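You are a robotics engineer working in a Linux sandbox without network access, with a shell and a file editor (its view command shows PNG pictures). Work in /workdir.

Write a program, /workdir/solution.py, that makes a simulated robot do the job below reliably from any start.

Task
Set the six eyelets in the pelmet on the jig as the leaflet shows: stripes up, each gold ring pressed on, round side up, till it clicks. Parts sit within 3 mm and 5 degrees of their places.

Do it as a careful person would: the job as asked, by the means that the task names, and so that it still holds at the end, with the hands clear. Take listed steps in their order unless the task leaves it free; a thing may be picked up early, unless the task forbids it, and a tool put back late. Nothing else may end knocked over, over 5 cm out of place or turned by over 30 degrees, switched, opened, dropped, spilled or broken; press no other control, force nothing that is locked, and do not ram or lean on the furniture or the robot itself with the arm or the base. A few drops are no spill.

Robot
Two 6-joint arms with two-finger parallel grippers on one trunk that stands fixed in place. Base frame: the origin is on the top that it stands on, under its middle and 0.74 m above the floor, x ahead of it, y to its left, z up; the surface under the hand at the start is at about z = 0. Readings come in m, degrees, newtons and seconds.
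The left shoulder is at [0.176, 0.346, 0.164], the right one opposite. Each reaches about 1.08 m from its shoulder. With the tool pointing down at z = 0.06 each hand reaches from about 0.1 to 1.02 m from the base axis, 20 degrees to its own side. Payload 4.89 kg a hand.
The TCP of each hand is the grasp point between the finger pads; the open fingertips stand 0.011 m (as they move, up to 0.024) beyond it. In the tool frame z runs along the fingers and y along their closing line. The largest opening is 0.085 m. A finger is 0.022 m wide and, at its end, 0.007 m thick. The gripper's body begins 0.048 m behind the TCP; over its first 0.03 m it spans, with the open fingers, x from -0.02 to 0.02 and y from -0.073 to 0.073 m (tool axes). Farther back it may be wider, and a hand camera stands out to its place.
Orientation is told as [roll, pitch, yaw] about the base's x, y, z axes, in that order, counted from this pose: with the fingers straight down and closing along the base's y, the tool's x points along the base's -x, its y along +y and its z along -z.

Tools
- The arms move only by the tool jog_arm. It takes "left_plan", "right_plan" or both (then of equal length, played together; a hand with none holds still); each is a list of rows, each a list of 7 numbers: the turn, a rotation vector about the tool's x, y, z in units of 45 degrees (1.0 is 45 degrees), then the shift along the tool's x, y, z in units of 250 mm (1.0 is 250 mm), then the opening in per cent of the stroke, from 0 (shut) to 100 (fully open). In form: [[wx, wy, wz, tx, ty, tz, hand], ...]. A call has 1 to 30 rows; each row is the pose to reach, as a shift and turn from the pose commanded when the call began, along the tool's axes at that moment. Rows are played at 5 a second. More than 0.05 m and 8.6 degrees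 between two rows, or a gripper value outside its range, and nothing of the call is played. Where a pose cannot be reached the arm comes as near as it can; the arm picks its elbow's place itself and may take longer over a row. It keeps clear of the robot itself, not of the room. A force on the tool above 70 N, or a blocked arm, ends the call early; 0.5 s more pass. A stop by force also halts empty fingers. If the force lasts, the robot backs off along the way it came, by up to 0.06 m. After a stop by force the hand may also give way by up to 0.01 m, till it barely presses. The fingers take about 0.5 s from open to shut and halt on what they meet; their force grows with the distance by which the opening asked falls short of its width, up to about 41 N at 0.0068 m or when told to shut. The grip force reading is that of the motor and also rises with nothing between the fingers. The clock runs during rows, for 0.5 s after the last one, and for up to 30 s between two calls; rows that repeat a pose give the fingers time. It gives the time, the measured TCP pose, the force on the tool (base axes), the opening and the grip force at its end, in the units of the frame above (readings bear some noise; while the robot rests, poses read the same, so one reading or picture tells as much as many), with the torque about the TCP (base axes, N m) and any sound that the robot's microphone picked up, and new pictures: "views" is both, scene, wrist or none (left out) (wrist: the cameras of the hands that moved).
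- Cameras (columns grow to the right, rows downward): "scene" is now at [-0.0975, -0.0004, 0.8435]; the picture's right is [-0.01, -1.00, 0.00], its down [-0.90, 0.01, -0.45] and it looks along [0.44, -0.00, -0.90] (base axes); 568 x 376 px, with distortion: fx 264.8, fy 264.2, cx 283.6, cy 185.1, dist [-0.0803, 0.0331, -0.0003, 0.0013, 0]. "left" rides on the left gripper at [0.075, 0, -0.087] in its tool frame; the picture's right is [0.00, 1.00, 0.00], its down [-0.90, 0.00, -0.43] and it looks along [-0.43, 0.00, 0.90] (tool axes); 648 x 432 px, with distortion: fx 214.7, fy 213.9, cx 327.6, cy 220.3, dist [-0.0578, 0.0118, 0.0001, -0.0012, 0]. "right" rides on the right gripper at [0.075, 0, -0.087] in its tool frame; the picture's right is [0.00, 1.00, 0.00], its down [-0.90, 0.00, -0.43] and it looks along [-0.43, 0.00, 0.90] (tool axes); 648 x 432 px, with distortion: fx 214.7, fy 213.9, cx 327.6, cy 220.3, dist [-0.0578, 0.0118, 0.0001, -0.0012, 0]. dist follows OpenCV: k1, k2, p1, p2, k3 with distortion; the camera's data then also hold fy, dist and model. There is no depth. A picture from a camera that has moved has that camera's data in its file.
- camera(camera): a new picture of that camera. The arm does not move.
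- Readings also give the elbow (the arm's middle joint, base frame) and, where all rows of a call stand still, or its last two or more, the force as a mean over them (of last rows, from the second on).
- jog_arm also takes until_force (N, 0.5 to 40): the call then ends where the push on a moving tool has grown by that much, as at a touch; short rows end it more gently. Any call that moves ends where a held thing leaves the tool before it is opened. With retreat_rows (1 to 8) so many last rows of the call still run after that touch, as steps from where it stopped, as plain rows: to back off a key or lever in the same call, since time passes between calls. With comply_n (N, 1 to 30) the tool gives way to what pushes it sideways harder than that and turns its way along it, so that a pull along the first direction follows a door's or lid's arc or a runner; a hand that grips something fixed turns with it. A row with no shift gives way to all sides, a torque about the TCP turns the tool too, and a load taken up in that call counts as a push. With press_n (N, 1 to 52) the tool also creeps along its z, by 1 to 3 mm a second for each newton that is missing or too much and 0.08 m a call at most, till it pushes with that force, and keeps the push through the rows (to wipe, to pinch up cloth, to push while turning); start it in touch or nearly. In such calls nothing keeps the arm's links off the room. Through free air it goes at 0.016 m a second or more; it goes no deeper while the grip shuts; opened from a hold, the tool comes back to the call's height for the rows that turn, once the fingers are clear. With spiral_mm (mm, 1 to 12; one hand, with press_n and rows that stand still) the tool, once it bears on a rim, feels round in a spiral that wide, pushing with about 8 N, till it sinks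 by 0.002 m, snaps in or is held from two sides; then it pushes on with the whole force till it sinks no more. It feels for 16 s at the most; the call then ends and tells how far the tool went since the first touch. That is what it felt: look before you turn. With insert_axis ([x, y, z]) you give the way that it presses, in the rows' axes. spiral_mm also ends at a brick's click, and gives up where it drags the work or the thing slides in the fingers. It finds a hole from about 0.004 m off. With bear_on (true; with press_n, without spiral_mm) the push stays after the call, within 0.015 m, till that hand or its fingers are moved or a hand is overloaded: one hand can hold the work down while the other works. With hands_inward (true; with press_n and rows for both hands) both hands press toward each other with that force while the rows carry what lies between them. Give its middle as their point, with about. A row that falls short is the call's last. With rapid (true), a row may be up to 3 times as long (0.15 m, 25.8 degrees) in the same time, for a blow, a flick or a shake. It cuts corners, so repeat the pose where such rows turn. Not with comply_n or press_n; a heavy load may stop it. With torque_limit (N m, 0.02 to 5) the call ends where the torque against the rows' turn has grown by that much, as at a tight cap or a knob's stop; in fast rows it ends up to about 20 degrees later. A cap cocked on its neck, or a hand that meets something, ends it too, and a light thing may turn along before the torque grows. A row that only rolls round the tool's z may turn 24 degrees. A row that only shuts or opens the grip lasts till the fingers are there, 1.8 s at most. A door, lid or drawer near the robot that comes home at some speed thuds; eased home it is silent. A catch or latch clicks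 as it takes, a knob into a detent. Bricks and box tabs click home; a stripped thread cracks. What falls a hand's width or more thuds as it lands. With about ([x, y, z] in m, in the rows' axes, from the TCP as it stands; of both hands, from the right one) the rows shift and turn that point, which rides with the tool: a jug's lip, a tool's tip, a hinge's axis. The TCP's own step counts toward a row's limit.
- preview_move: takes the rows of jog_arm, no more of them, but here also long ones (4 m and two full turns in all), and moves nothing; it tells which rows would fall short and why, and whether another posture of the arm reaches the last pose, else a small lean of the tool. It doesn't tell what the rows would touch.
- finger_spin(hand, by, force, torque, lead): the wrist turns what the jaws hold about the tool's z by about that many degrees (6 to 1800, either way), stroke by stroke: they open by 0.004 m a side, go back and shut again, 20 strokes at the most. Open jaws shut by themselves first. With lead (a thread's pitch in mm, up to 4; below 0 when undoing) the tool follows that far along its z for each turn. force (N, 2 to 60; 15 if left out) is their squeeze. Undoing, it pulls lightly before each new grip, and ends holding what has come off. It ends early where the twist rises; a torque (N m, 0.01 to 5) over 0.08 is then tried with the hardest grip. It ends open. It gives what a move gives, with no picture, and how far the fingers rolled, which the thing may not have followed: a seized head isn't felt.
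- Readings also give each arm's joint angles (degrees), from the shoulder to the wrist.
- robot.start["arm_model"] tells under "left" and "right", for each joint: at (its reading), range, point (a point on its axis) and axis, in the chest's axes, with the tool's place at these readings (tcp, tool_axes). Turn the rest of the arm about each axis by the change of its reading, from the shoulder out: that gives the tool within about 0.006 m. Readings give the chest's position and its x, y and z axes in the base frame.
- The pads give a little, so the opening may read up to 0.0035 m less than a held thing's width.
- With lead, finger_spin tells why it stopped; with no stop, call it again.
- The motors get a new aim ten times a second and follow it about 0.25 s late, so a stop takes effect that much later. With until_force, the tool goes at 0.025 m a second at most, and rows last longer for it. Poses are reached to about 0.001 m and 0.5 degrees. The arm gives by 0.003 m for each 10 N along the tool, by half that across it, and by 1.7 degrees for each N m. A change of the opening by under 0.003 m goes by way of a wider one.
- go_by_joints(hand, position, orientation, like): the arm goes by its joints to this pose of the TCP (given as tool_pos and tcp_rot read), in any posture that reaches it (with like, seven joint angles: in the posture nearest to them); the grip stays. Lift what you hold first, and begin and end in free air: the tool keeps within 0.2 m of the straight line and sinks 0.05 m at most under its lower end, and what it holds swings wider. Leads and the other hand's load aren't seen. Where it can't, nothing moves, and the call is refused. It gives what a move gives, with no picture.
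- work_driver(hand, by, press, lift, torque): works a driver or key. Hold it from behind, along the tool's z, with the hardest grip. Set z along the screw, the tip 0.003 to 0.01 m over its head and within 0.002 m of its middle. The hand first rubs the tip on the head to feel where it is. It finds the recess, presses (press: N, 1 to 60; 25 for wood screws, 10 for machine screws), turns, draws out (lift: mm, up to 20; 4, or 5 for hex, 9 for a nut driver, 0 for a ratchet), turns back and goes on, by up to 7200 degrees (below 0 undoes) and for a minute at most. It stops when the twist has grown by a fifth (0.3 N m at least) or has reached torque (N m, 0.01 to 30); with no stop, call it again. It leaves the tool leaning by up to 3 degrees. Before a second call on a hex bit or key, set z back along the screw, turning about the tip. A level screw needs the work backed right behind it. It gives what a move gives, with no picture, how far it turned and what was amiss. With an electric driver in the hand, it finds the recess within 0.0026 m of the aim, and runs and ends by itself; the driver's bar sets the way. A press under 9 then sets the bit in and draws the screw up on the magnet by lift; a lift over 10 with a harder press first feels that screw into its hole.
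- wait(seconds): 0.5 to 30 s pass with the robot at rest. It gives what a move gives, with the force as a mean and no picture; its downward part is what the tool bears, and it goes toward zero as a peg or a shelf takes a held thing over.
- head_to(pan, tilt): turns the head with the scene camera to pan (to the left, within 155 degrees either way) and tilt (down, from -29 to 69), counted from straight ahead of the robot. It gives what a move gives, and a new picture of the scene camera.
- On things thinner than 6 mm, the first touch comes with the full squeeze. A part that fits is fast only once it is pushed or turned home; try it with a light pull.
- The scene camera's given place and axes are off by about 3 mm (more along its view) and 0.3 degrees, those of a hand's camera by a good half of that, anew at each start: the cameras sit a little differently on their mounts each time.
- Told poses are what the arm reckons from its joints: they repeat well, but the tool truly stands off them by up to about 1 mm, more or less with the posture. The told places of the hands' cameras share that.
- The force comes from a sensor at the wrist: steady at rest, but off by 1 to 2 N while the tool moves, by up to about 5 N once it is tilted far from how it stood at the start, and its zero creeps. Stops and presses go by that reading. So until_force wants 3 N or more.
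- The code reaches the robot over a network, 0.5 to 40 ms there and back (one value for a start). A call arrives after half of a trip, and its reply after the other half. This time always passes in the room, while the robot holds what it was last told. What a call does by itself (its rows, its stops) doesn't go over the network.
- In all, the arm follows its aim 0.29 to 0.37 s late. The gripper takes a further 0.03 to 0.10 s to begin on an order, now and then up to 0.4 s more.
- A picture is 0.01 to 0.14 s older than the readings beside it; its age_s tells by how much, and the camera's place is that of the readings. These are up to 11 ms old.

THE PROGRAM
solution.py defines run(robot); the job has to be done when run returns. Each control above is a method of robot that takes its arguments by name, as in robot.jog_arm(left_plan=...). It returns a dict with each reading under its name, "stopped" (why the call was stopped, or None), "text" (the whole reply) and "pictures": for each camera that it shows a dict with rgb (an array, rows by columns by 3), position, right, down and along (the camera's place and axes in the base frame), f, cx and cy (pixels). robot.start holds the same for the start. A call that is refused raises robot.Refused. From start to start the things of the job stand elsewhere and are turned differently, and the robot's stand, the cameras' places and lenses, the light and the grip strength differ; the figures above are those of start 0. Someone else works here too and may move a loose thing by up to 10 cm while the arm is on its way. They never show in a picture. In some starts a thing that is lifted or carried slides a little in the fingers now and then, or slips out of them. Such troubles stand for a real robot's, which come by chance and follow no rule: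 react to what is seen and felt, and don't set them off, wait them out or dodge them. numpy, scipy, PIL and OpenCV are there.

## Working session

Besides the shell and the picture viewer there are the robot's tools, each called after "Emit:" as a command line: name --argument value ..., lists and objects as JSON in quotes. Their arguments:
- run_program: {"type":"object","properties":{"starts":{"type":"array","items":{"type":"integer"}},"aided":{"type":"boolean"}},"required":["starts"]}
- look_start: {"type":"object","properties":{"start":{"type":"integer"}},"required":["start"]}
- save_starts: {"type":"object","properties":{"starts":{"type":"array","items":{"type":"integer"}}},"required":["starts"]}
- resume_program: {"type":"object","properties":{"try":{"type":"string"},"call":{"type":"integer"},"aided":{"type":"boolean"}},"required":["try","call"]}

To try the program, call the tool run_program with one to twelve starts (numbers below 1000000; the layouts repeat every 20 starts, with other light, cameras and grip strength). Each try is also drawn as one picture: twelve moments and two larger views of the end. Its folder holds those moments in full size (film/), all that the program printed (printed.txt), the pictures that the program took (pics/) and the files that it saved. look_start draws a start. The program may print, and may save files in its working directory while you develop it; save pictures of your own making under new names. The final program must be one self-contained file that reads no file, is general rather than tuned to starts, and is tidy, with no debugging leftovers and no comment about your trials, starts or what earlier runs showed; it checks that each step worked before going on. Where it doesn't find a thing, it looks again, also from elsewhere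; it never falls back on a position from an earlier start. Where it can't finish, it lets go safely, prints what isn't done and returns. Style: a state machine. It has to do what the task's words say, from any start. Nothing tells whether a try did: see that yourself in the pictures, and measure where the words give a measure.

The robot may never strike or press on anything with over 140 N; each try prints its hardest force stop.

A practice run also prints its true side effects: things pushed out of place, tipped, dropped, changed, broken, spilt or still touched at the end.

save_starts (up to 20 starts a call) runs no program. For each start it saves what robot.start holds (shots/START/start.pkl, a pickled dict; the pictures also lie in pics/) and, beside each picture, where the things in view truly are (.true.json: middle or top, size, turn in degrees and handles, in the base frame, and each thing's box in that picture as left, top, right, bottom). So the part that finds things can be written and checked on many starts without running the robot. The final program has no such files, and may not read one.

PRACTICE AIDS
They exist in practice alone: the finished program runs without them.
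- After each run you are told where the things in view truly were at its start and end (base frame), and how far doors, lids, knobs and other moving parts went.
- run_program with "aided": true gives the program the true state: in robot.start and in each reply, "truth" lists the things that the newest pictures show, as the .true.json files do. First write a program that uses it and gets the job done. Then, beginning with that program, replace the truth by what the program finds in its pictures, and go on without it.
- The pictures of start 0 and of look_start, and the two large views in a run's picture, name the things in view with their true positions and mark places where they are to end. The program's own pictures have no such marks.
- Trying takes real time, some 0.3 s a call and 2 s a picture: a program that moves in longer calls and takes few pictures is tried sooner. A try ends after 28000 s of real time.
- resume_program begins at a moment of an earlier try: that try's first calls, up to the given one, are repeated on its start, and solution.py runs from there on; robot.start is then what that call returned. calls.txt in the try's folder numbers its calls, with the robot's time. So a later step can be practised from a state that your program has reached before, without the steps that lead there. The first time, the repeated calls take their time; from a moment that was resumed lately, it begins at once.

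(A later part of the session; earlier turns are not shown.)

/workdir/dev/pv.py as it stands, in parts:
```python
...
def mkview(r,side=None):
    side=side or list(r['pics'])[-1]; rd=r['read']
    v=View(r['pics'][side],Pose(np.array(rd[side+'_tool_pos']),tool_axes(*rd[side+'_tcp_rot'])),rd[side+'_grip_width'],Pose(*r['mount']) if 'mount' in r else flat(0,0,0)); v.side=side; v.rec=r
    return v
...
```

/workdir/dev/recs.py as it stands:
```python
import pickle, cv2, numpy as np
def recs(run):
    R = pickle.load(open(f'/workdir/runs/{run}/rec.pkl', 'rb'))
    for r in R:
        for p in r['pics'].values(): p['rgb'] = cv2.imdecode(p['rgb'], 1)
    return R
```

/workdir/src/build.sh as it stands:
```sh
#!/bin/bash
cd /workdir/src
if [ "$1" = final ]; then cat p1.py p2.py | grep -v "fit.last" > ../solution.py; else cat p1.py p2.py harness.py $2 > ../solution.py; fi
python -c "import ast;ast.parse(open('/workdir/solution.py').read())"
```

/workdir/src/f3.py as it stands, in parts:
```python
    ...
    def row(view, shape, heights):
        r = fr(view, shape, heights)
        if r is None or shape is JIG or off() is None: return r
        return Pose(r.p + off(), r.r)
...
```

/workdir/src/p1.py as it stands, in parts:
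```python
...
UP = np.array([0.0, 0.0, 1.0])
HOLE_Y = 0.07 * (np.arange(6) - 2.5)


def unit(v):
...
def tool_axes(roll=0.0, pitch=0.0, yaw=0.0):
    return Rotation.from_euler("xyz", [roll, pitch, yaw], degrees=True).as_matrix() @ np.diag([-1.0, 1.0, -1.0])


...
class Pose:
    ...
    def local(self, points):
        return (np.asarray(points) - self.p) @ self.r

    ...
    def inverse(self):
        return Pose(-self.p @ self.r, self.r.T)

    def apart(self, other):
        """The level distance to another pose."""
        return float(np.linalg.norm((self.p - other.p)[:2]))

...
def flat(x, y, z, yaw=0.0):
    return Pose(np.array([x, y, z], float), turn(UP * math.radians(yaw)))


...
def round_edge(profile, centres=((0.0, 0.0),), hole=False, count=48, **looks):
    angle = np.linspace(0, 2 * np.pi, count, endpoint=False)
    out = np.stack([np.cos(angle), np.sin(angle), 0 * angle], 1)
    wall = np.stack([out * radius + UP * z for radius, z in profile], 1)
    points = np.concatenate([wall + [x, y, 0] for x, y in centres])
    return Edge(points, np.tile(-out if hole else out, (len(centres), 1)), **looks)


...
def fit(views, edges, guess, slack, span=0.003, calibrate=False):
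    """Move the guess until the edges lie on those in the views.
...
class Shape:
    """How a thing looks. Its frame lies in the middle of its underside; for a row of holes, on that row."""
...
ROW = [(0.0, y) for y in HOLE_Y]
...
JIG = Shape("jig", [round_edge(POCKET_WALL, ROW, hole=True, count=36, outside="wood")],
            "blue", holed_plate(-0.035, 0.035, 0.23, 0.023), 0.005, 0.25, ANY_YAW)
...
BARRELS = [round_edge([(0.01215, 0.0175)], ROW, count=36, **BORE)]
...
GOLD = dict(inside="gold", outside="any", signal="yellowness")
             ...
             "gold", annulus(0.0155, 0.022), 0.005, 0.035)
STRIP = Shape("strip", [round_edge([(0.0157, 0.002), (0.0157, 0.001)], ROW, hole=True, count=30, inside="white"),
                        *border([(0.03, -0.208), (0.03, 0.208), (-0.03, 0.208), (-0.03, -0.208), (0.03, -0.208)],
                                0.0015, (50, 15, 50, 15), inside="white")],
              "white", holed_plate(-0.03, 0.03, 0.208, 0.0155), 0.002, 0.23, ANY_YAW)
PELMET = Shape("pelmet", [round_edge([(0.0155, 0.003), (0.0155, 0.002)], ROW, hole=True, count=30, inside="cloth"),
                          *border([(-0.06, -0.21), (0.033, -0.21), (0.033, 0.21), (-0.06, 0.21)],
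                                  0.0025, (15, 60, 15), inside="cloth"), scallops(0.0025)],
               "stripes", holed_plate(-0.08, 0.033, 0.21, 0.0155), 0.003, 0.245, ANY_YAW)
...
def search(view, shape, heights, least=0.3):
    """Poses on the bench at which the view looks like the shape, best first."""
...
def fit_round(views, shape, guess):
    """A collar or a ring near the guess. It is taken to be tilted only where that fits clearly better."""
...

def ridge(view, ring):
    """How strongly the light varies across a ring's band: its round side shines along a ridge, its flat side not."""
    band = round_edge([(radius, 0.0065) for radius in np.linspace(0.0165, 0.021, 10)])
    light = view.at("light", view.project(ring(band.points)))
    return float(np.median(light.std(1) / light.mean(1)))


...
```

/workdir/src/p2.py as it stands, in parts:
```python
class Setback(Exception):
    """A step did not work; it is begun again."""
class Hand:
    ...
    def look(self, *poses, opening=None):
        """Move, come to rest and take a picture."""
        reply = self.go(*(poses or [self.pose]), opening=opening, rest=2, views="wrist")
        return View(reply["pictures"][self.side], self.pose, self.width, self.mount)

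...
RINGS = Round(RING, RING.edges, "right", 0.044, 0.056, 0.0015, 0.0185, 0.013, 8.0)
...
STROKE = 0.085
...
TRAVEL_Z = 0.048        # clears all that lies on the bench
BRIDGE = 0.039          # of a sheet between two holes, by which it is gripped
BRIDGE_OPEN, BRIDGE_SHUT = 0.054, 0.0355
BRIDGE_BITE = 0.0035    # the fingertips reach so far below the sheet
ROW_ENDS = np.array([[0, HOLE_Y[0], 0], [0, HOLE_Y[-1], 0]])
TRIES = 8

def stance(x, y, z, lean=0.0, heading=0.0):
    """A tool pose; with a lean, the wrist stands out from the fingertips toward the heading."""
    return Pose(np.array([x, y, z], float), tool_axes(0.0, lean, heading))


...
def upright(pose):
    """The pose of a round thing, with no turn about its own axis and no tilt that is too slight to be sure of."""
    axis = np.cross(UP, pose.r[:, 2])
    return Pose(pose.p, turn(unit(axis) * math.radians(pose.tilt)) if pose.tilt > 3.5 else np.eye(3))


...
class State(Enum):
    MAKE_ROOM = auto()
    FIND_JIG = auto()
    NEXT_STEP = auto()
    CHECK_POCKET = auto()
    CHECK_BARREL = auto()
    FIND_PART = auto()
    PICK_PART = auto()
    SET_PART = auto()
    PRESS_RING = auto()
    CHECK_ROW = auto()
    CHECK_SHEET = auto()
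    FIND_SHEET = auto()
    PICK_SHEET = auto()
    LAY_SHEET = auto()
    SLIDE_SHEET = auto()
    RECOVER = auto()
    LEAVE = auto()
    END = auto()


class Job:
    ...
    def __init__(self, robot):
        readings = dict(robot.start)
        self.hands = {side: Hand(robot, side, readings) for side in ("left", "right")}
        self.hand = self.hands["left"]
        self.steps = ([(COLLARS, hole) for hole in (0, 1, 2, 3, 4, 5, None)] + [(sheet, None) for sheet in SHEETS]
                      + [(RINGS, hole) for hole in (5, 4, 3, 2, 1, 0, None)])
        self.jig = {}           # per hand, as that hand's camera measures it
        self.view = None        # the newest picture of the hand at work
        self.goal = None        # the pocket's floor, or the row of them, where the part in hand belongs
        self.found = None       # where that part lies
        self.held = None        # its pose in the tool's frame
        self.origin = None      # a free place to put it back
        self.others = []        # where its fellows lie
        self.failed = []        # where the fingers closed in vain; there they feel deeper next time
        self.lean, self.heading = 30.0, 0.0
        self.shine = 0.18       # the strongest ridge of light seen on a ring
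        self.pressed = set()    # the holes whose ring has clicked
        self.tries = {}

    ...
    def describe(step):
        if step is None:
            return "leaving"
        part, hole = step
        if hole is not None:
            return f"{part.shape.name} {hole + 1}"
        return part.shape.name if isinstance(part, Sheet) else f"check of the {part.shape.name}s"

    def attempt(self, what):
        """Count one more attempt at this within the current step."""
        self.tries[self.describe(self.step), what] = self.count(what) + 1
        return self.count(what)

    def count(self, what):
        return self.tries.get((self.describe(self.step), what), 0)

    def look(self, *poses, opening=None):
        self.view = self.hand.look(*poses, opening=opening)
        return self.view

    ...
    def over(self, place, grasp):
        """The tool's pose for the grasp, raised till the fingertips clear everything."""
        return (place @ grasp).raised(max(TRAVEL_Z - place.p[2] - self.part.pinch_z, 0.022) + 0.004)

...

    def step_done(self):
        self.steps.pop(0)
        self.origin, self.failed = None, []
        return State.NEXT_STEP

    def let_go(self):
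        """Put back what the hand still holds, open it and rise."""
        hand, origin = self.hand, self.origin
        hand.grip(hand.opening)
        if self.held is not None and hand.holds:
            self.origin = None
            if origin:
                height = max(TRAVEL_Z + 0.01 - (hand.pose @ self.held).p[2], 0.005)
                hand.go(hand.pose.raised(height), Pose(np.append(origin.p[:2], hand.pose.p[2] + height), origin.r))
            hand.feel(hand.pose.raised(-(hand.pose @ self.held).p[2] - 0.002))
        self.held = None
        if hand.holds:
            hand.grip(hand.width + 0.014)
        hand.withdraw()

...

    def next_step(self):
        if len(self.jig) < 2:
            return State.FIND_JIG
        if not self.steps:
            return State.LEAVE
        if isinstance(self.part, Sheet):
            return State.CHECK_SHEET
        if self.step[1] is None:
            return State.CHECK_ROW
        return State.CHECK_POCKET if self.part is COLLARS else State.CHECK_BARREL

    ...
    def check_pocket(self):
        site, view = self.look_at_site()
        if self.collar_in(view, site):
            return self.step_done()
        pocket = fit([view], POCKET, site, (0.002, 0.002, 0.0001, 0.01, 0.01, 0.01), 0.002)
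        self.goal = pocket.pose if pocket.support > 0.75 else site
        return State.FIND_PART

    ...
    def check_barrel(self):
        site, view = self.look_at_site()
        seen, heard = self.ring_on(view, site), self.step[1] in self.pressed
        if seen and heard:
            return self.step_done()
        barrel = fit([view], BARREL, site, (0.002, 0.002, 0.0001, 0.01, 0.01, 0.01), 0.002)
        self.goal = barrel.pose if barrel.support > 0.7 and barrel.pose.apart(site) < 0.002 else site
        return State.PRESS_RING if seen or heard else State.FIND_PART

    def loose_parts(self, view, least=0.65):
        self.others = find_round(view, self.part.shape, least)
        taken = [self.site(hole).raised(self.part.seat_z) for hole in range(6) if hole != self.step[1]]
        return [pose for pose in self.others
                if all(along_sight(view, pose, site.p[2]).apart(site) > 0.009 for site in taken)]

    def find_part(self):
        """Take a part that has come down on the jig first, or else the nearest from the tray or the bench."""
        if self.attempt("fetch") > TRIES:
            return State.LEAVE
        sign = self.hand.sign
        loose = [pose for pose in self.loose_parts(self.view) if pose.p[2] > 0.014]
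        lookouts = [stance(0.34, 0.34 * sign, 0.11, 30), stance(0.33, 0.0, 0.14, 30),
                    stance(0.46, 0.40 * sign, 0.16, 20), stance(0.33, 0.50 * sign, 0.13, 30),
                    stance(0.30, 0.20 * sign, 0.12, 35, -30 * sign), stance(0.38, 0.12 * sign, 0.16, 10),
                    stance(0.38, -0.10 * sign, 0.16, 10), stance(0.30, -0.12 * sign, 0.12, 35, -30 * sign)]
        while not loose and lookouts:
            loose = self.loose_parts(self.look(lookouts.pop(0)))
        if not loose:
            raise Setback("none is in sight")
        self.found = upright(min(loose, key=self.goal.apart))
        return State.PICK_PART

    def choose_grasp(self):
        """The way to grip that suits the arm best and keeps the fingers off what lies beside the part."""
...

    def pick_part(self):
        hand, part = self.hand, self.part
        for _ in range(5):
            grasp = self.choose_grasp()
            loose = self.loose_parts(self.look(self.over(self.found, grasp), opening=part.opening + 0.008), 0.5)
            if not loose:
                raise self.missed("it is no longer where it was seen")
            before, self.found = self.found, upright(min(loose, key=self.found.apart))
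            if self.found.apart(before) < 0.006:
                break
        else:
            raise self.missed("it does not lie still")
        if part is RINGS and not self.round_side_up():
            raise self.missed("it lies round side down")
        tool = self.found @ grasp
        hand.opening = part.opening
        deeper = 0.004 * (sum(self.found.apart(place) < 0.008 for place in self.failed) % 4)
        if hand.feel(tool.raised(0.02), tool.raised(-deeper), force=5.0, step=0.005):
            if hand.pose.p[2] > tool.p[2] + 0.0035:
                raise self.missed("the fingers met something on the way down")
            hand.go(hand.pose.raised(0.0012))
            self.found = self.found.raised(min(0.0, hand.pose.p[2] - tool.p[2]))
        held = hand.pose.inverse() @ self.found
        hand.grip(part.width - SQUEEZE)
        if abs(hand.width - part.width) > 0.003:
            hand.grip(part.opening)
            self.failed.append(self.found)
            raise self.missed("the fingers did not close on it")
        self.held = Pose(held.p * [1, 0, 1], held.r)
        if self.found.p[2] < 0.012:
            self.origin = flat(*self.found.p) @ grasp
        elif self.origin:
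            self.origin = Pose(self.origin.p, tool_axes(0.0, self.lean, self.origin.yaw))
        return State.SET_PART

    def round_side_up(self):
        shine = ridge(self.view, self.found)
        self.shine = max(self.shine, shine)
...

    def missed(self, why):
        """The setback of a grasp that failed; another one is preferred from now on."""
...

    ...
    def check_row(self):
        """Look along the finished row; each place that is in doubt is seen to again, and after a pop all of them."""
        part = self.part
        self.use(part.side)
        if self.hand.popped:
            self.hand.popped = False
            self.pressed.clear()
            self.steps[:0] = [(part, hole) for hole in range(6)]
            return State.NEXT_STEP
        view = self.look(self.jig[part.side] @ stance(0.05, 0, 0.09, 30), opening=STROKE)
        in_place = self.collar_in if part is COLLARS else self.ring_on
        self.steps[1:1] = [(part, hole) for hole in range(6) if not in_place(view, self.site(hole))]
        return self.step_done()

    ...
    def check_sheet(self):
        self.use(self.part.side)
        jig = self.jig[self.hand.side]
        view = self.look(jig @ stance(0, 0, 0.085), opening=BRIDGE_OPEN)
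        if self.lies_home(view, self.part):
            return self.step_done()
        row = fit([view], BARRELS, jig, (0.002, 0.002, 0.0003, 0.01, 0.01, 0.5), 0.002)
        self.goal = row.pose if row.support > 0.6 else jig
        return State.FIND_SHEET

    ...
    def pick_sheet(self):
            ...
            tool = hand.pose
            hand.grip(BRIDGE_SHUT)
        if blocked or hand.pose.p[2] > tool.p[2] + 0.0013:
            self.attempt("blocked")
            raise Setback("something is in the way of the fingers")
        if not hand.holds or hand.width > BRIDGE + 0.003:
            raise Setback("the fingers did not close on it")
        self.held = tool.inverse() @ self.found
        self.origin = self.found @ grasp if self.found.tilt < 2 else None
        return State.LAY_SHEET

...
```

```bash
cd /workdir/src && python - <<'E'
p=open('p1.py').read()
p=p.replace('''def ridge(view, ring):''','''def refind_jig(view, jig):
    """The jig by its pockets and barrels, if it has been pushed from this pose; else that pose."""
    guesses = [jig @ flat(x, y, 0) for x in (0, -0.006, 0.006) for y in (0, -0.006, 0.006, -0.012, 0.012)]
    guesses += [flat(*pose.p[:2], jig.p[2], pose.yaw) for shape, z in ((JIG, 0.0), (STRIP, 0.008), (PELMET, 0.01))
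                for pose in search(view, shape, (jig.p[2] + z,))[:1]]
    match = max((fit([view], JIG.edges + BARRELS, guess, (0.01, 0.01, 0.0001, 0.01, 0.01, 2), 0.004)
                 for guess in guesses), key=lambda match: match.support * match.seen)
    moved = np.abs(match.pose(ROW_ENDS) - jig(ROW_ENDS)).max() > 0.0015
    return match.pose if moved and match.support > 0.3 else jig


def ridge(view, ring):''')
p=p.replace('''HOLE_Y = 0.07 * (np.arange(6) - 2.5)
''','''HOLE_Y = 0.07 * (np.arange(6) - 2.5)
ROW_ENDS = np.array([[0, HOLE_Y[0], 0], [0, HOLE_Y[-1], 0]])
''')
open('p1.py','w').write(p)
p=open('p2.py').read()
p=p.replace('''ROW_ENDS = np.array([[0, HOLE_Y[0], 0], [0, HOLE_Y[-1], 0]])
''','')
open('p2.py','w').write(p)
E
cd ../dev; cat > t18.py <<'E'
from pv import *
import glob,os,time,p1
rng=np.random.default_rng(0)
runs=[os.path.basename(d) for a in sys.argv[1:] for d in sorted(glob.glob(f'/workdir/runs/{a}*'))]
res={}
for run in runs:
    R=recs(run)
    for r in R:
        if r['tag'].startswith(('check_row','check_sheet')) or r is R[5]:
            v=mkview(r); J=Pose(*R[-1]['jig'][v.side])
            if r is R[5]: v.camera=v.told@Pose(*R[11]['mount'])
            s=fit([v],JIG.edges+BARRELS,J,(0.01,0.01,0.0001,0.01,0.01,2),0.004)
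            d0=np.abs(s.pose(ROW_ENDS)-J(ROW_ENDS)).max()*1e3
            errs=[]
            for d in (0,.004,.012,.06):
                a=rng.uniform(0,6.28); G=J@flat(d*math.cos(a),d*math.sin(a),0,rng.uniform(-1,1)*min(d,.02)*100)
                t0=time.time(); N=refind_jig(v,G); errs.append(np.abs(N(ROW_ENDS)-J(ROW_ENDS)).max()*1e3)
            res.setdefault(r['tag'],[]).append([s.support,s.seen,d0,*errs,time.time()-t0])
for k,o in res.items():
    o=np.array(o); print(k,len(o),'\n min',o.min(0),'\n med',np.median(o,0),'\n max',o.max(0))
E
python t18.py 031
```

```text
find_jig:collar1 12 
 min [0.55 1.   0.07 0.   0.07 0.07 0.07 1.15] 
 med [0.57 1.   0.12 0.   0.12 0.12 0.12 1.45] 
 max [0.6  1.   0.19 0.   0.19 0.19 0.19 1.56]
check_row:checkofthecollars 12 
 min [0.41 1.   0.24 0.   0.23 0.23 0.23 1.2 ] 
 med [0.45 1.   0.61 0.   0.61 0.59 0.61 1.41] 
 max [0.51 1.   0.96 0.   0.96 0.96 0.97 1.5 ]
check_sheet:strip 24 
 min [0.33 0.99 0.2  0.   0.2  0.31 0.2  1.22] 
 med [0.39 1.   0.66 0.   0.66 0.64 0.65 1.42] 
 max [0.51 1.   1.83 1.79 1.73 1.82 1.8  1.58]
check_sheet:pelmet 24 
 min [0.32 0.98 0.14 0.   0.15 0.15 0.14 1.25] 
 med [0.41 1.   0.65 0.   0.65 0.66 0.65 1.38] 
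 max [0.48 1.   1.28 0.   1.25 1.25 1.23 1.59]
check_row:checkoftherings 12 
 min [ 0.41  1.    0.28  0.    0.42  0.59 44.27  1.23] 
 med [ 0.48  1.    0.66  0.    0.73 10.6  55.93  1.39] 
 max [ 0.53  1.    1.01  0.    4.   15.46 69.99  1.61]
```

```bash
cd /workdir/dev; cat > t19.py <<'E'
from pv import *
import glob,os,time,p1
rng=np.random.default_rng(0)
runs=[os.path.basename(d) for a in sys.argv[1:] for d in sorted(glob.glob(f'/workdir/runs/{a}*'))]
for run in runs:
    R=recs(run)
    for r in R:
        if r['tag'].startswith(('check_row:checkofther')):
            v=mkview(r); J=Pose(*R[-1]['jig'][v.side]); o=[]
            for d in (.004,.008,.012,.06):
                a=rng.uniform(0,6.28); G=J@flat(d*math.cos(a),d*math.sin(a),0,rng.uniform(-1,1)*min(d,.02)*100)
                N=refind_jig(v,G); s=fit([v],JIG.edges+BARRELS,N,(1e-5,1e-5,0.0001,0.01,0.01,.01),0.0)
                o.append('%s %.1f s%.2f'%('same' if N is G else 'new',np.abs(N(ROW_ENDS)-J(ROW_ENDS)).max()*1e3,s.support))
            print(run,o,[ (np.round(J.local(p.p)*1e3),round(p.yaw)) for p in search(v,PELMET,(.03,))[:1]])
E
python t19.py 031
```

```text
031_start104 ['new 0.4 s0.49', 'same 10.1 s0.15', 'new 0.7 s0.53', 'same 49.9 s0.10'] [(array([ 4.,  7., 10.]), 0)]
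031_start105 ['new 0.8 s0.47', 'new 3.5 s0.33', 'new 3.6 s0.32', 'same 59.5 s0.12'] [(array([ 4.,  8., 10.]), 0)]
031_start106 ['new 3.1 s0.34', 'new 0.2 s0.37', 'same 14.6 s0.09', 'same 52.7 s0.08'] [(array([ 5.,  7., 10.]), 0)]
031_start107 ['same 3.3 s0.12', 'new 0.4 s0.49', 'new 0.4 s0.50', 'same 55.5 s0.14'] [(array([ 3., 10., 10.]), 0)]
031_start108 ['same 3.2 s0.15', 'new 0.6 s0.53', 'same 14.8 s0.16', 'same 56.6 s0.15'] [(array([ 4.,  7., 10.]), 0)]
031_start109 ['new 0.9 s0.41', 'new 1.0 s0.42', 'same 12.2 s0.16', 'same 59.4 s0.12'] [(array([ 2.,  7., 10.]), 0)]
031_start110 ['new 0.8 s0.43', 'new 0.8 s0.44', 'same 11.8 s0.13', 'same 51.5 s0.13'] [(array([ 5.,  8., 10.]), 0)]
031_start111 ['new 0.9 s0.41', 'new 0.8 s0.41', 'new 1.2 s0.39', 'same 51.5 s0.12'] [(array([ 3.,  9., 10.]), 0)]
031_start112 ['new 0.4 s0.49', 'new 0.4 s0.48', 'new 0.4 s0.48', 'same 46.7 s0.12'] [(array([ 4.,  5., 10.]), 0)]
031_start113 ['new 0.6 s0.52', 'new 0.6 s0.52', 'same 12.4 s0.09', 'same 57.4 s0.16'] [(array([ 5.,  8., 10.]), 0)]
031_start114 ['new 0.3 s0.46', 'new 0.3 s0.46', 'same 12.0 s0.21', 'same 58.3 s0.12'] [(array([ 2.,  8., 10.]), 0)]
031_start115 ['same 3.6 s0.15', 'new 0.8 s0.53', 'same 14.6 s0.17', 'same 65.1 s0.13'] [(array([ 4.,  8., 11.]), 0)]
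```

```bash
cd /workdir/src && python - <<'E'
p=open('p1.py').read()
a=p.index('def refind_jig('); b=p.index('def ridge(')
p=p[:a]+'''def refind_jig(view, jig):
    """The jig by its pockets, barrels or rings, if it has been pushed from this pose; else that pose."""
    guesses = [jig @ flat(x, y, 0) for x in (0, -0.006, 0.006) for y in (0, -0.006, 0.006, -0.012, 0.012)]
    guesses += [flat(*pose.p[:2], jig.p[2], pose.yaw) for shape, z in ((JIG, 0.0), (STRIP, 0.008), (PELMET, 0.01))
                for pose in search(view, shape, (jig.p[2] + z,))[:1]]
    slack = (0.01, 0.01, 0.0001, 0.01, 0.01, 2)
    match = max((fit([view], edges, guess, slack, 0.005) for edges in (JIG.edges, BARRELS, SET_RINGS)
                 for guess in guesses), key=lambda match: match.support * match.seen)
    moved = np.abs(match.pose(ROW_ENDS) - jig(ROW_ENDS)).max() > 0.0015
    return match.pose if moved and match.support > 0.4 else jig


'''+p[b:]
p=p.replace('''STRIP = Shape(''','''SET_RINGS = [round_edge([(0.0215, 0.013), (0.0218, 0.017), (0.0214, 0.020)], ROW, count=36, **GOLD)]
STRIP = Shape(''')
open('p1.py','w').write(p)
E
cd ../dev; cat > t19.py <<'E'
from pv import *
import glob,os,time,p1
rng=np.random.default_rng(0)
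runs=[os.path.basename(d) for a in sys.argv[1:] for d in sorted(glob.glob(f'/workdir/runs/{a}*'))][:6]
res={}
for run in runs:
    R=recs(run); seen=set()
    for r in R:
        if r['tag'].startswith(('check_row','check_sheet','check_pocket:collar4','check_barrel:ring3')) and r['tag'] not in seen:
            seen.add(r['tag'])
            v=mkview(r); J=Pose(*R[-1]['jig'][v.side]); o=[]
            for d in (0,.004,.008,.012,.06):
                a=rng.uniform(0,6.28); G=J@flat(d*math.cos(a),d*math.sin(a),0,rng.uniform(-1,1)*min(d,.02)*100)
                N=refind_jig(v,G)
                o.append('%s%.1f'%('=' if N is G else '',np.abs(N(ROW_ENDS)-J(ROW_ENDS)).max()*1e3))
            res.setdefault(r['tag'],[]).append(' '.join(o))
for k,o in res.items(): print(k,' | '.join(o))
E
time python t19.py 031
```

```text
check_pocket:collar4 =0.0 0.6 0.6 0.6 0.6 | =0.0 0.5 0.5 0.6 0.5 | =0.0 0.1 0.1 0.1 0.1 | =0.0 0.6 0.6 0.6 0.6 | =0.0 0.4 0.4 0.4 0.4 | =0.0 0.2 0.2 0.2 0.2
check_row:checkofthecollars =0.0 1.0 1.0 1.0 1.0 | =0.0 0.6 0.6 0.6 0.6 | =0.0 0.3 0.4 0.4 0.3 | =0.0 0.7 0.7 0.7 0.7 | =0.0 0.2 0.2 0.2 0.2 | =0.0 0.6 0.7 0.7 0.7
check_sheet:strip =0.0 0.6 0.6 0.6 0.6 | =0.0 0.9 0.9 0.9 0.9 | =0.0 0.6 0.6 0.6 0.6 | =0.0 0.5 0.5 0.5 0.5 | =0.0 0.3 0.3 0.3 0.3 | =0.0 0.4 0.4 0.4 0.4
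check_sheet:pelmet =0.0 0.6 0.6 0.7 0.6 | =0.0 1.2 1.2 1.2 1.2 | =0.0 1.1 1.1 1.1 1.1 | =0.0 0.9 0.9 0.9 0.9 | =0.0 1.0 1.0 1.0 1.0 | =0.0 0.9 1.0 1.0 0.9
check_barrel:ring3 =0.0 0.9 0.9 0.9 0.9 | 2.0 2.0 2.0 2.0 2.0 | =0.0 0.7 0.7 0.7 0.7 | =0.0 0.7 0.7 0.7 0.7 | =0.0 0.6 0.6 0.6 0.6 | =0.0 0.4 0.4 0.4 0.4
check_row:checkoftherings =0.0 0.7 0.7 0.8 0.8 | =0.0 0.7 0.7 0.7 0.8 | =0.0 0.7 0.6 0.5 0.7 | =0.0 0.3 0.3 0.4 0.3 | =0.0 0.6 0.4 0.6 0.4 | =0.0 0.9 1.0 1.0 0.9
real	4m34.824s
user	4m33.632s
sys	0m0.205s
```

```bash
cd /workdir/src && python - <<'E'
p=open('p2.py').read()
def rep(a,b):
    global p
    assert p.count(a)==1,(p.count(a),a)
    p=p.replace(a,b)
rep('''    FIND_JIG = auto()
''','''    FIND_JIG = auto()
    CHECK_JIG = auto()
''')
rep('''    def next_step(self):
''','''    def doubt_jig(self):
        """A pocket or barrel is not seen in its place: whether to check the jig, which is done once for each fetch."""
        return self.attempt(("doubt", self.count("fetch"))) == 1

    def check_jig(self):
        jig = self.jig[self.hand.side]
        shift = refind_jig(self.look_at_row(), jig) @ jig.inverse()
        self.jig = {side: shift @ pose for side, pose in self.jig.items()}
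        return State.NEXT_STEP

    def next_step(self):
''')
rep('''    def step_done(self):
''','''    def look_at_row(self):
        return self.look(self.jig[self.hand.side] @ stance(0.05, 0, 0.09, 30), opening=STROKE)

    def step_done(self):
''')
rep('''        view = self.look(self.jig[part.side] @ stance(0.05, 0, 0.09, 30), opening=STROKE)
''','''        view = self.look_at_row()
''')
rep('''        self.goal = pocket.pose if pocket.support > 0.75 else site
''','''        if pocket.support <= 0.75 and self.doubt_jig():
            return State.CHECK_JIG
        self.goal = pocket.pose if pocket.support > 0.75 else site
''')
rep('''        self.goal = barrel.pose if barrel.support > 0.7 and barrel.pose.apart(site) < 0.002 else site
''','''        in_place = barrel.support > 0.7 and barrel.pose.apart(site) < 0.002
        if not in_place and self.doubt_jig():
            return State.CHECK_JIG
        self.goal = barrel.pose if in_place else site
''')
rep('''        self.goal = row.pose if row.support > 0.6 else jig
''','''        if row.support <= 0.6 and self.doubt_jig():
            return State.CHECK_JIG
        self.goal = row.pose if row.support > 0.6 else jig
''')
a=p.index('    def pick_part(self):'); b=p.index('        if part is RINGS and not self.round_side_up():')
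p=p[:a]+'''    def hover(self):
        """Stand over the part till it is seen there as it was before; gives the grasp. A tilt takes two views."""
        part, earlier = self.part, self.view
        for _ in range(5):
            grasp, before = self.choose_grasp(), self.found
            view = self.look(self.over(before, grasp), opening=part.opening + 0.008)
            self.found = upright(fit_round([earlier, view], part.shape, before).pose)
            if not self.found.tilt:
                loose = self.loose_parts(view, 0.5)
                if not loose:
                    raise self.missed("it is no longer where it was seen")
                self.found = upright(min(loose, key=before.apart))
            if self.found.apart(before) > 0.006:
                earlier = view
            elif self.found.r[:, 2] @ before.r[:, 2] > math.cos(math.radians(12)):
                return grasp
        raise self.missed("it does not lie still")

    def pick_part(self):
        hand, part = self.hand, self.part
        grasp = self.hover()
'''+p[b:]
rep('''        if self.found.p[2] < 0.012:
            self.origin = flat(*self.found.p) @ grasp
        elif self.origin:
            self.origin = Pose(self.origin.p, tool_axes(0.0, self.lean, self.origin.yaw))
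''','''        self.spare = self.goal @ stance(-BEHIND_JIG, 0, 0, self.lean, -30 * hand.sign)
''')
rep('''        self.origin = None      # a free place to put it back
''','''        self.spare = None       # the tool's pose over a free place to put it down
''')
rep('''        self.origin, self.failed = None, []
''','''        self.failed = []
''')
rep('''        """Put back what the hand still holds, open it and rise."""
        hand, origin = self.hand, self.origin
''','''        """Put down what the hand still holds, open it and rise."""
        hand, spare = self.hand, self.spare
''')
rep('''            self.origin = None
            if origin:
''','''            self.spare = None
            if spare:
''')
rep("Pose(np.append(origin.p[:2], hand.pose.p[2] + height), origin.r)","Pose(np.append(spare.p[:2], hand.pose.p[2] + height), spare.r)")
rep("self.origin = self.found @ grasp if","self.spare = self.found @ grasp if")
rep('''BRIDGE = 0.039 ''','''BEHIND_JIG = 0.15       # so far from the pockets, toward the robot, the bench is free
BRIDGE = 0.039 ''')
rep('''        """Take a part that has come down on the jig first, or else the nearest from the tray or the bench."""''',
'''        """Take a part that has come down on or behind the jig first, or else the nearest from the tray or the bench."""''')
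rep('''        loose = [pose for pose in self.loose_parts(self.view) if pose.p[2] > 0.014]
''','''        loose = [pose for pose in self.loose_parts(self.view)
                 if pose.p[2] > 0.014 or pose.apart(self.goal @ flat(-BEHIND_JIG, 0, 0)) < 0.04]
''')
open('p2.py','w').write(p)
E
grep -n origin p2.py; awk 'length>120{print FILENAME": "FNR": "length}' p1.py p2.py
cat > f4.py <<'E'


def fault(job, tap):
    """each collar and ring is judged badly held once; the jig's belief is off at times"""
    sh, done = job.see_held, set()
    def see(*poses):
        sh(*poses)
        key = job.describe(job.step)
        if key not in done:
            done.add(key); raise Setback('injected')
    job.see_held = see
    ns, shifted = job.next_step, set()
    def nxt():
        key = job.describe(job.step)
        d = {'collar 3': (0.004, -0.005), 'strip': (-0.003, 0.007), 'ring 6': (0.001, -0.007), 'ring 3': (-0.004, 0.003)}.get(key)
        if d and key not in shifted and len(job.jig) == 2:
            shifted.add(key); job.jig = {k: v @ flat(*d, 0, 0.7) for k, v in job.jig.items()}
        return ns()
    job.next_step = nxt
E
./build.sh dev f4.py
```

```text
(no output)
```

Emit:
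run_program --starts '[120,121]' --aided true

```text
start 120: the program ran to its end; ended at 421 s after 326 calls; force stops 1, the hardest at 70 N; side effects: none; picture: runs/033_start120/film.png
truly, at the start (base frame, m): buckram strip middle [0.414, 0.277, 0.025], turned -90.0 degrees; striped pelmet middle [0.409, -0.215, 0.026], turned -90.0 degrees; eyelet collar middle [0.197, 0.446, 0.014], turned -89.0 degrees; eyelet collar middle [0.269, 0.447, 0.014], turned -89.0 degrees; eyelet collar middle [0.27, 0.374, 0.014], turned -89.0 degrees; eyelet collar middle [0.272, 0.301, 0.014], turned -89.0 degrees; eyelet ring middle [0.204, -0.306, 0.009], turned -91.0 degrees; eyelet ring middle [0.203, -0.379, 0.009], turned -91.0 degrees; eyelet ring middle [0.203, -0.452, 0.009], turned -91.0 degrees; eyelet ring middle [0.276, -0.306, 0.009], turned -91.0 degrees; eyelet ring middle [0.275, -0.379, 0.009], turned -91.0 degrees; eyelet ring middle [0.275, -0.452, 0.009], turned -91.0 degrees; leaflet middle [0.595, 0.045, 0.133], turned -92.0 degrees; pelmet rest middle [0.41, -0.215, 0.012], turned -90.0 degrees; buckram rest middle [0.414, 0.277, 0.012], turned -90.0 degrees; eyelet setting jig middle [0.245, 0.01, 0.019], turned -90.0 degrees
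truly, at the end (base frame, m): buckram strip middle [0.27, 0.01, 0.029], turned -90.0 degrees; striped pelmet middle [0.243, 0.01, 0.031], turned -90.0 degrees; eyelet collar middle [0.27, 0.185, 0.029], turned -121.0 degrees; eyelet collar middle [0.27, 0.045, 0.029], turned -91.0 degrees; eyelet collar middle [0.269, -0.095, 0.029], turned -69.0 degrees; eyelet collar middle [0.27, 0.115, 0.029], turned -102.0 degrees; eyelet collar middle [0.27, -0.025, 0.029], turned -96.0 degrees; eyelet collar middle [0.269, -0.165, 0.029], turned -65.0 degrees; eyelet ring middle [0.194, 0.184, 0.037], turned -84.0 degrees; back ring tray middle [0.234, 0.374, 0.005], turned -89.0 degrees; eyelet setting jig middle [0.245, 0.01, 0.019], turned -90.0 degrees; buckram rest middle [0.414, 0.277, 0.012], turned -90.0 degrees; leaflet middle [0.595, 0.045, 0.133], turned -92.0 degrees
call 22 collar 1: injected
call 24 collar 1: the left hand fell short
call 49 collar 2: injected
call 77 collar 3: injected
call 103 collar 4: injected
call 134 collar 5: injected
call 160 collar 6: injected
call 226 ring 6: injected
call 228 ring 6: the right hand fell short
call 236 ring 6: the right hand fell short
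call 242 ring 6: the right hand fell short
call 248 ring 6: the right hand fell short
call 254 ring 6: the right hand fell short
call 260 ring 6: the right hand fell short
call 266 ring 6: the right hand fell short
call 272 ring 6: the right hand fell short
call 278 ring 6: the right hand fell short
call 284 ring 6: the right hand fell short
call 290 ring 6: the right hand fell short
call 296 ring 6: the right hand fell short
call 302 ring 6: the right hand fell short
call 308 ring 6: the right hand fell short
call 314 ring 6: the right hand fell short
call 320 ring 6: the right hand fell short
call 326 ring 6: the right hand fell short
Not done: ring 6, ring 5, ring 4, ring 3, ring 2, ring 1, check of the rings
END t 421.2 calls 326 finished False {('collar 1', 'fetch'): 2, ('collar 1', 'setback'): 2, ('collar 1', ('doubt', 1)): 2, ('collar 2', 'fetch'): 2, ('collar 3', 'fetch'): 2, ('collar 4', 'fetch'): 2, ('collar 5', 'fetch'): 2, ('collar 6', 'fetch'): 2, ('ring 6', 'setback'): 17}

start 121: the program ran to its end; ended at 102 s after 122 calls; force stops 0; side effects: none; picture: runs/033_start121/film.png
truly, at the start (base frame, m): buckram strip middle [0.414, 0.257, 0.025], turned -93.0 degrees; striped pelmet middle [0.409, -0.215, 0.026], turned -90.0 degrees; eyelet collar middle [0.216, 0.463, 0.014], turned -90.0 degrees; eyelet collar middle [0.216, 0.39, 0.014], turned -90.0 degrees; eyelet collar middle [0.216, 0.317, 0.014], turned -90.0 degrees; eyelet collar middle [0.288, 0.463, 0.014], turned -90.0 degrees; eyelet collar middle [0.288, 0.39, 0.014], turned -90.0 degrees; eyelet collar middle [0.288, 0.317, 0.014], turned -90.0 degrees; eyelet ring middle [0.198, -0.301, 0.009], turned -86.0 degrees; eyelet ring middle [0.202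, -0.374, 0.009], turned -86.0 degrees; eyelet ring middle [0.207, -0.447, 0.009], turned -86.0 degrees; eyelet ring middle [0.27, -0.297, 0.009], turned -86.0 degrees; eyelet ring middle [0.274, -0.37, 0.009], turned -86.0 degrees; eyelet ring middle [0.279, -0.443, 0.009], turned -86.0 degrees; leaflet middle [0.588, 0.05, 0.133], turned -90.0 degrees; pelmet rest middle [0.41, -0.215, 0.012], turned -90.0 degrees
truly, at the end (base frame, m): buckram strip middle [0.414, 0.257, 0.025], turned -93.0 degrees; striped pelmet middle [0.409, -0.215, 0.026], turned -90.0 degrees; eyelet collar middle [0.216, 0.463, 0.014], turned -90.0 degrees; eyelet collar middle [0.216, 0.39, 0.014], turned -90.0 degrees; eyelet collar middle [0.216, 0.317, 0.014], turned -90.0 degrees; eyelet collar middle [0.288, 0.463, 0.014], turned -90.0 degrees; eyelet collar middle [0.288, 0.39, 0.014], turned -90.0 degrees; eyelet collar middle [0.176, -0.163, 0.029], turned -99.0 degrees; eyelet ring middle [0.198, -0.301, 0.009], turned -86.0 degrees; eyelet ring middle [0.202, -0.374, 0.009], turned -86.0 degrees; eyelet ring middle [0.207, -0.447, 0.009], turned -86.0 degrees; eyelet ring middle [0.27, -0.297, 0.009], turned -86.0 degrees; eyelet ring middle [0.274, -0.37, 0.009], turned -86.0 degrees; eyelet ring middle [0.279, -0.443, 0.009], turned -86.0 degrees; eyelet setting jig middle [0.245, 0.01, 0.019], turned -90.0 degrees; front ring tray middle [0.238, -0.372, 0.005], turned -86.0 degrees
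call 22 collar 1: injected
call 24 collar 1: the left hand fell short
call 32 collar 1: the left hand fell short
call 38 collar 1: the left hand fell short
call 44 collar 1: the left hand fell short
call 50 collar 1: the left hand fell short
call 56 collar 1: the left hand fell short
call 62 collar 1: the left hand fell short
call 68 collar 1: the left hand fell short
call 74 collar 1: the left hand fell short
call 80 collar 1: the left hand fell short
call 86 collar 1: the left hand fell short
call 92 collar 1: the left hand fell short
call 98 collar 1: the left hand fell short
call 104 collar 1: the left hand fell short
call 110 collar 1: the left hand fell short
call 116 collar 1: the left hand fell short
call 122 collar 1: the left hand fell short
Not done: collar 1, collar 2, collar 3, collar 4, collar 5, collar 6, check of the collars, strip, pelmet, ring 6, ring 5, ring 4, ring 3, ring 2, ring 1, check of the rings
END t 102.0 calls 122 finished False {('collar 1', 'setback'): 17}
```

```bash
cd /workdir && awk '{n=$1+0} (n>=22&&n<=34)||n==0' runs/033_start121/log.txt | head -18 | cut -c1-520; echo; awk '{n=$1+0} (n>=226&&n<=237)' runs/033_start120/log.txt | cut -c1-520; grep -n "70 N\|force on" runs/033_start120/log.txt | cut -c1-400 | head
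```

```text
22 t58.4 set_part:collar1 jog_ {'views': 'wrist'} l [0.2754, -0.1674, 0.0799] [0.2, 29.8, -29.6] w0.0295 F[-1.0, 0.0, 0.1] g25.7  PIC13
SETBACK injected
23 t59.6 recover:collar1 jog_ {} l [0.2753, -0.1674, 0.0798] [0.3, 29.8, -29.6] w0.0295 F[-1.1, 0.0, -0.2] g25.4 
24 t61.1 recover:collar1 jog_ {} l [0.1811, -0.1662, 0.0925] [0.0, 30.2, -30.1] w0.0295 F[-1.4, -0.7, -0.1] g25.7 ['left hand out of reach, approached as far as the arm can: row 4 (row 4: the arm would meet the other arm; short by 0.022 m and 0.0 degrees)']
SETBACK the left hand fell short
25 t62.2 recover:collar1 jog_ {} l [0.1811, -0.1663, 0.0924] [0.1, 30.2, -30.1] w0.0295 F[-1.6, -0.6, -0.5] g25.3 
26 t65.8 recover:collar1 jog_ {'until_force': 4.0} l [0.1811, -0.1665, 0.0531] [0.1, 30.3, -30.1] w0.0295 F[-1.6, -0.8, 0.8] g25.4 
   FEEL recover:collar1 [-94.1   1.5   0.3] held [-12.4  -0.4  31.4] click False
27 t67.1 recover:collar1 jog_ {} l [0.1811, -0.1665, 0.053] [0.1, 30.3, -30.1] w0.0435 F[-1.8, -0.1, 0.3] g0.1 
28 t67.1 recover:collar1 prev {} l [0.1811, -0.1665, 0.053] [0.1, 30.3, -30.1] w0.0435 F[-1.8, -0.1, 0.3] g0.1 ['left hand would fall short: row 2 (row 2: the arm would meet the other arm; short by 0.034 m and 0.0 degrees; another posture of the arm reaches the last pose)']
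29 t67.1 recover:collar1 prev {} l [0.1811, -0.1665, 0.053] [0.1, 30.3, -30.1] w0.0435 F[-1.8, -0.1, 0.3] g0.1 ['left hand would fall short: row 2 (row 2: the arm would meet the other arm; short by 0.071 m and 0.0 degrees; no clear posture reaches the last pose from here)']
30 t67.1 recover:collar1 prev {} l [0.1811, -0.1665, 0.053] [0.1, 30.3, -30.1] w0.0435 F[-1.8, -0.1, 0.3] g0.1 ['left hand would fall short: row 2 (row 2: the arm would meet the other arm; short by 0.073 m and 0.0 degrees; no clear posture reaches the last pose from here)']
31 t67.1 recover:collar1 prev {} l [0.1811, -0.1665, 0.053] [0.1, 30.3, -30.1] w0.0435 F[-1.8, -0.1, 0.3] g0.1 ['left hand would fall short: row 2 (row 2: the arm would meet the other arm; short by 0.106 m and 0.0 degrees; no clear posture reaches the last pose from here)']
32 t68.3 recover:collar1 jog_ {} l [0.1826, -0.1745, 0.058] [0.1, 30.2, -30.1] w0.0435 F[-1.1, 0.6, 0.1] g0.0 ['left hand out of reach, approached as far as the arm can: row 2 (row 2: the arm would meet the other arm; short by 0.029 m and 0.0 degrees)']
SETBACK the left hand fell short
33 t69.4 recover:collar1 jog_ {} l [0.1827, -0.1744, 0.058] [0.1, 30.3, -30.1] w0.0435 F[-1.3, 0.0, -0.3] g0.0 
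34 t69.4 recover:collar1 prev {} l [0.1827, -0.1744, 0.058] [0.1, 30.3, -30.1] w0.0435 F[-1.3, 0.0, -0.3] g0.0 ['left hand would fall short: row 1, 2 (row 1: the arm would meet the other arm; short by 0.02 m and 0.0 degrees; no clear posture reaches the last pose from here; it does with the tool turned by [-11.0, 7.0, 8.0] degrees about the base axes)']
SETBACK the left hand fell short

226 t381.5 set_part:ring6 jog_ {'views': 'wrist'} r [0.2731, 0.1877, 0.0724] [-0.1, 30.0, 30.3] w0.0435 F[-0.8, -0.8, -1.9] g40.7 ['stops so far: 1, the hardest at 70 N'] PIC83
227 t382.6 recover:ring6 jog_ {} r [0.2731, 0.1875, 0.0723] [-0.1, 30.0, 30.3] w0.0435 F[-1.2, -0.8, -2.1] g41.0 ['stops so far: 1, the hardest at 70 N']
228 t384.0 recover:ring6 jog_ {} r [0.1986, 0.1863, 0.0851] [-0.3, 30.1, 29.7] w0.0435 F[-0.7, -0.7, -1.6] g40.9 ['right hand out of reach, approached as far as the arm can: row 4 (row 4: the arm would meet the other arm; short by 0.039 m and 0.0 degrees)', 'stops so far: 1, the hardest at 70 N']
229 t385.0 recover:ring6 jog_ {} r [0.1988, 0.1864, 0.0851] [-0.3, 30.1, 29.7] w0.0435 F[-0.6, -0.6, -1.9] g41.2 ['stops so far: 1, the hardest at 70 N']
230 t387.8 recover:ring6 jog_ {'until_force': 4.0} r [0.1983, 0.186, 0.0593] [-0.3, 30.1, 29.7] w0.0435 F[-0.8, -0.9, -1.7] g41.0 ['stops so far: 1, the hardest at 70 N']
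231 t389.0 recover:ring6 jog_ {} r [0.1983, 0.186, 0.0592] [-0.3, 30.1, 29.7] w0.0576 F[-1.0, -1.0, -1.7] g0.0 ['stops so far: 1, the hardest at 70 N']
232 t389.0 recover:ring6 prev {} r [0.1983, 0.186, 0.0592] [-0.3, 30.1, 29.7] w0.0576 F[-1.0, -1.0, -1.7] g0.0 ['right hand would fall short: row 2 (row 2: the arm would meet the other arm; short by 0.026 m and 0.0 degrees; no clear posture reaches the last pose from here; it does with the tool turned by [-8.0, 13.0, 0.0] degrees about the base axes)']
233 t389.0 recover:ring6 prev {} r [0.1983, 0.186, 0.0592] [-0.3, 30.1, 29.7] w0.0576 F[-1.0, -1.0, -1.7] g0.0 ['right hand would fall short: row 2 (row 2: the arm would meet the other arm; short by 0.066 m and 0.0 degrees; no clear posture reaches the last pose from here; it does with the tool turned by [3.0, 14.0, -5.0] degrees about the base axes)']
234 t389.0 recover:ring6 prev {} r [0.1983, 0.186, 0.0592] [-0.3, 30.1, 29.7] w0.0576 F[-1.0, -1.0, -1.7] g0.0 ['right hand would fall short: row 2 (row 2: the arm would meet the other arm; short by 0.063 m and 0.0 degrees; no clear posture reaches the last pose from here; it does with the tool turned by [3.0, 14.0, -5.0] degrees about the base axes)']
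235 t389.0 recover:ring6 prev {} r [0.1983, 0.186, 0.0592] [-0.3, 30.1, 29.7] w0.0576 F[-1.0, -1.0, -1.7] g0.0 ['right hand would fall short: row 2 (row 2: the arm would meet the other arm; short by 0.09 m and 0.0 degrees; no clear posture reaches the last pose from here; it does with the tool turned by [11.0, 6.0, -8.0] degrees about the base axes)']
236 t390.0 recover:ring6 jog_ {} r [0.2028, 0.2052, 0.0695] [-0.4, 30.1, 29.7] w0.0576 F[-0.7, -1.1, -2.2] g0.0 ['right hand out of reach, approached as far as the arm can: row 2 (row 2: the arm would meet the other arm; short by 0.016 m and 0.0 degrees)', 'stops so far: 1, the hardest at 70 N']
237 t391.1 recover:ring6 jog_ {} r [0.2027, 0.2052, 0.0694] [-0.3, 30.1, 29.7] w0.0576 F[-0.9, -1.0, -2.1] g0.1 ['stops so far: 1, the hardest at 70 N']
96:88 t160.0 pick_part:collar3 jog_ {} l [0.1193, -0.0275, 0.034] [0.0, 30.0, -39.9] w0.0296 F[0.2, -1.4, 2.0] g42.0 ['stops so far: 1, the hardest at 70 N', 'stopped in row 1 (left hand): the force on the tool passed its limit at 70 N (the readings are from after the stop); the commanded pose is now the measured one']
97:89 t162.2 set_part:collar3 jog_ {'views': 'wrist'} l [0.2745, -0.0279, 0.0815] [0.1, 30.0, -30.0] w0.0296 F[-0.4, -0.7, 0.1] g41.8 ['stops so far: 1, the hardest at 70 N'] PIC36
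98:90 t163.1 set_part:collar3 jog_ {} l [0.2749, -0.0283, 0.0649] [0.1, 30.0, -30.0] w0.0296 F[-0.3, -0.9, 0.1] g42.1 ['stops so far: 1, the hardest at 70 N']
99:91 t163.9 set_part:collar3 jog_ {} l [0.2751, -0.0283, 0.064] [0.1, 30.0, -30.0] w0.0296 F[0.1, -1.2, 0.0] g41.6 ['stops so far: 1, the hardest at 70 N']
100:92 t164.7 set_part:collar3 jog_ {} l [0.2749, -0.0282, 0.0617] [0.1, 30.0, -30.0] w0.0296 F[-0.3, -1.1, 0.0] g41.4 ['stops so far: 1, the hardest at 70 N']
101:93 t166.3 set_part:collar3 jog_ {'until_force': 4.0} l [0.2751, -0.0284, 0.0543] [0.1, 30.0, -30.0] w0.0296 F[-0.5, -1.2, 0.6] g41.8 ['stops so far: 1, the hardest at 70 N']
103:94 t167.5 set_part:collar3 jog_ {} l [0.2751, -0.0284, 0.0543] [0.1, 30.0, -30.0] w0.0444 F[-0.4, -0.7, 0.6] g0.1 ['stops so far: 1, the hardest at 70 N']
104:95 t168.3 set_part:collar3 jog_ {} l [0.2751, -0.0282, 0.0793] [0.1, 29.9, -30.0] w0.0444 F[-0.7, -0.8, -0.5] g0.0 ['stops so far: 1, the hardest at 70 N']
105:96 t169.5 check_pocket:collar3 jog_ {'views': 'wrist'} l [0.2743, -0.0275, 0.0792] [0.1, 29.9, -30.0] w0.0604 F[-0.3, -1.0, -0.3] g0.1 ['stops so far: 1, the hardest at 70 N'] PIC37
106:97 t170.9 check_pocket:collar4 jog_ {'views': 'wrist'} l [0.2741, 0.0433, 0.0797] [-0.1, 30.2, -29.9] w0.0604 F[-0.2, -1.1, 0.2] g0.0 ['stops so far: 1, the hardest at 70 N'] PIC38
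```

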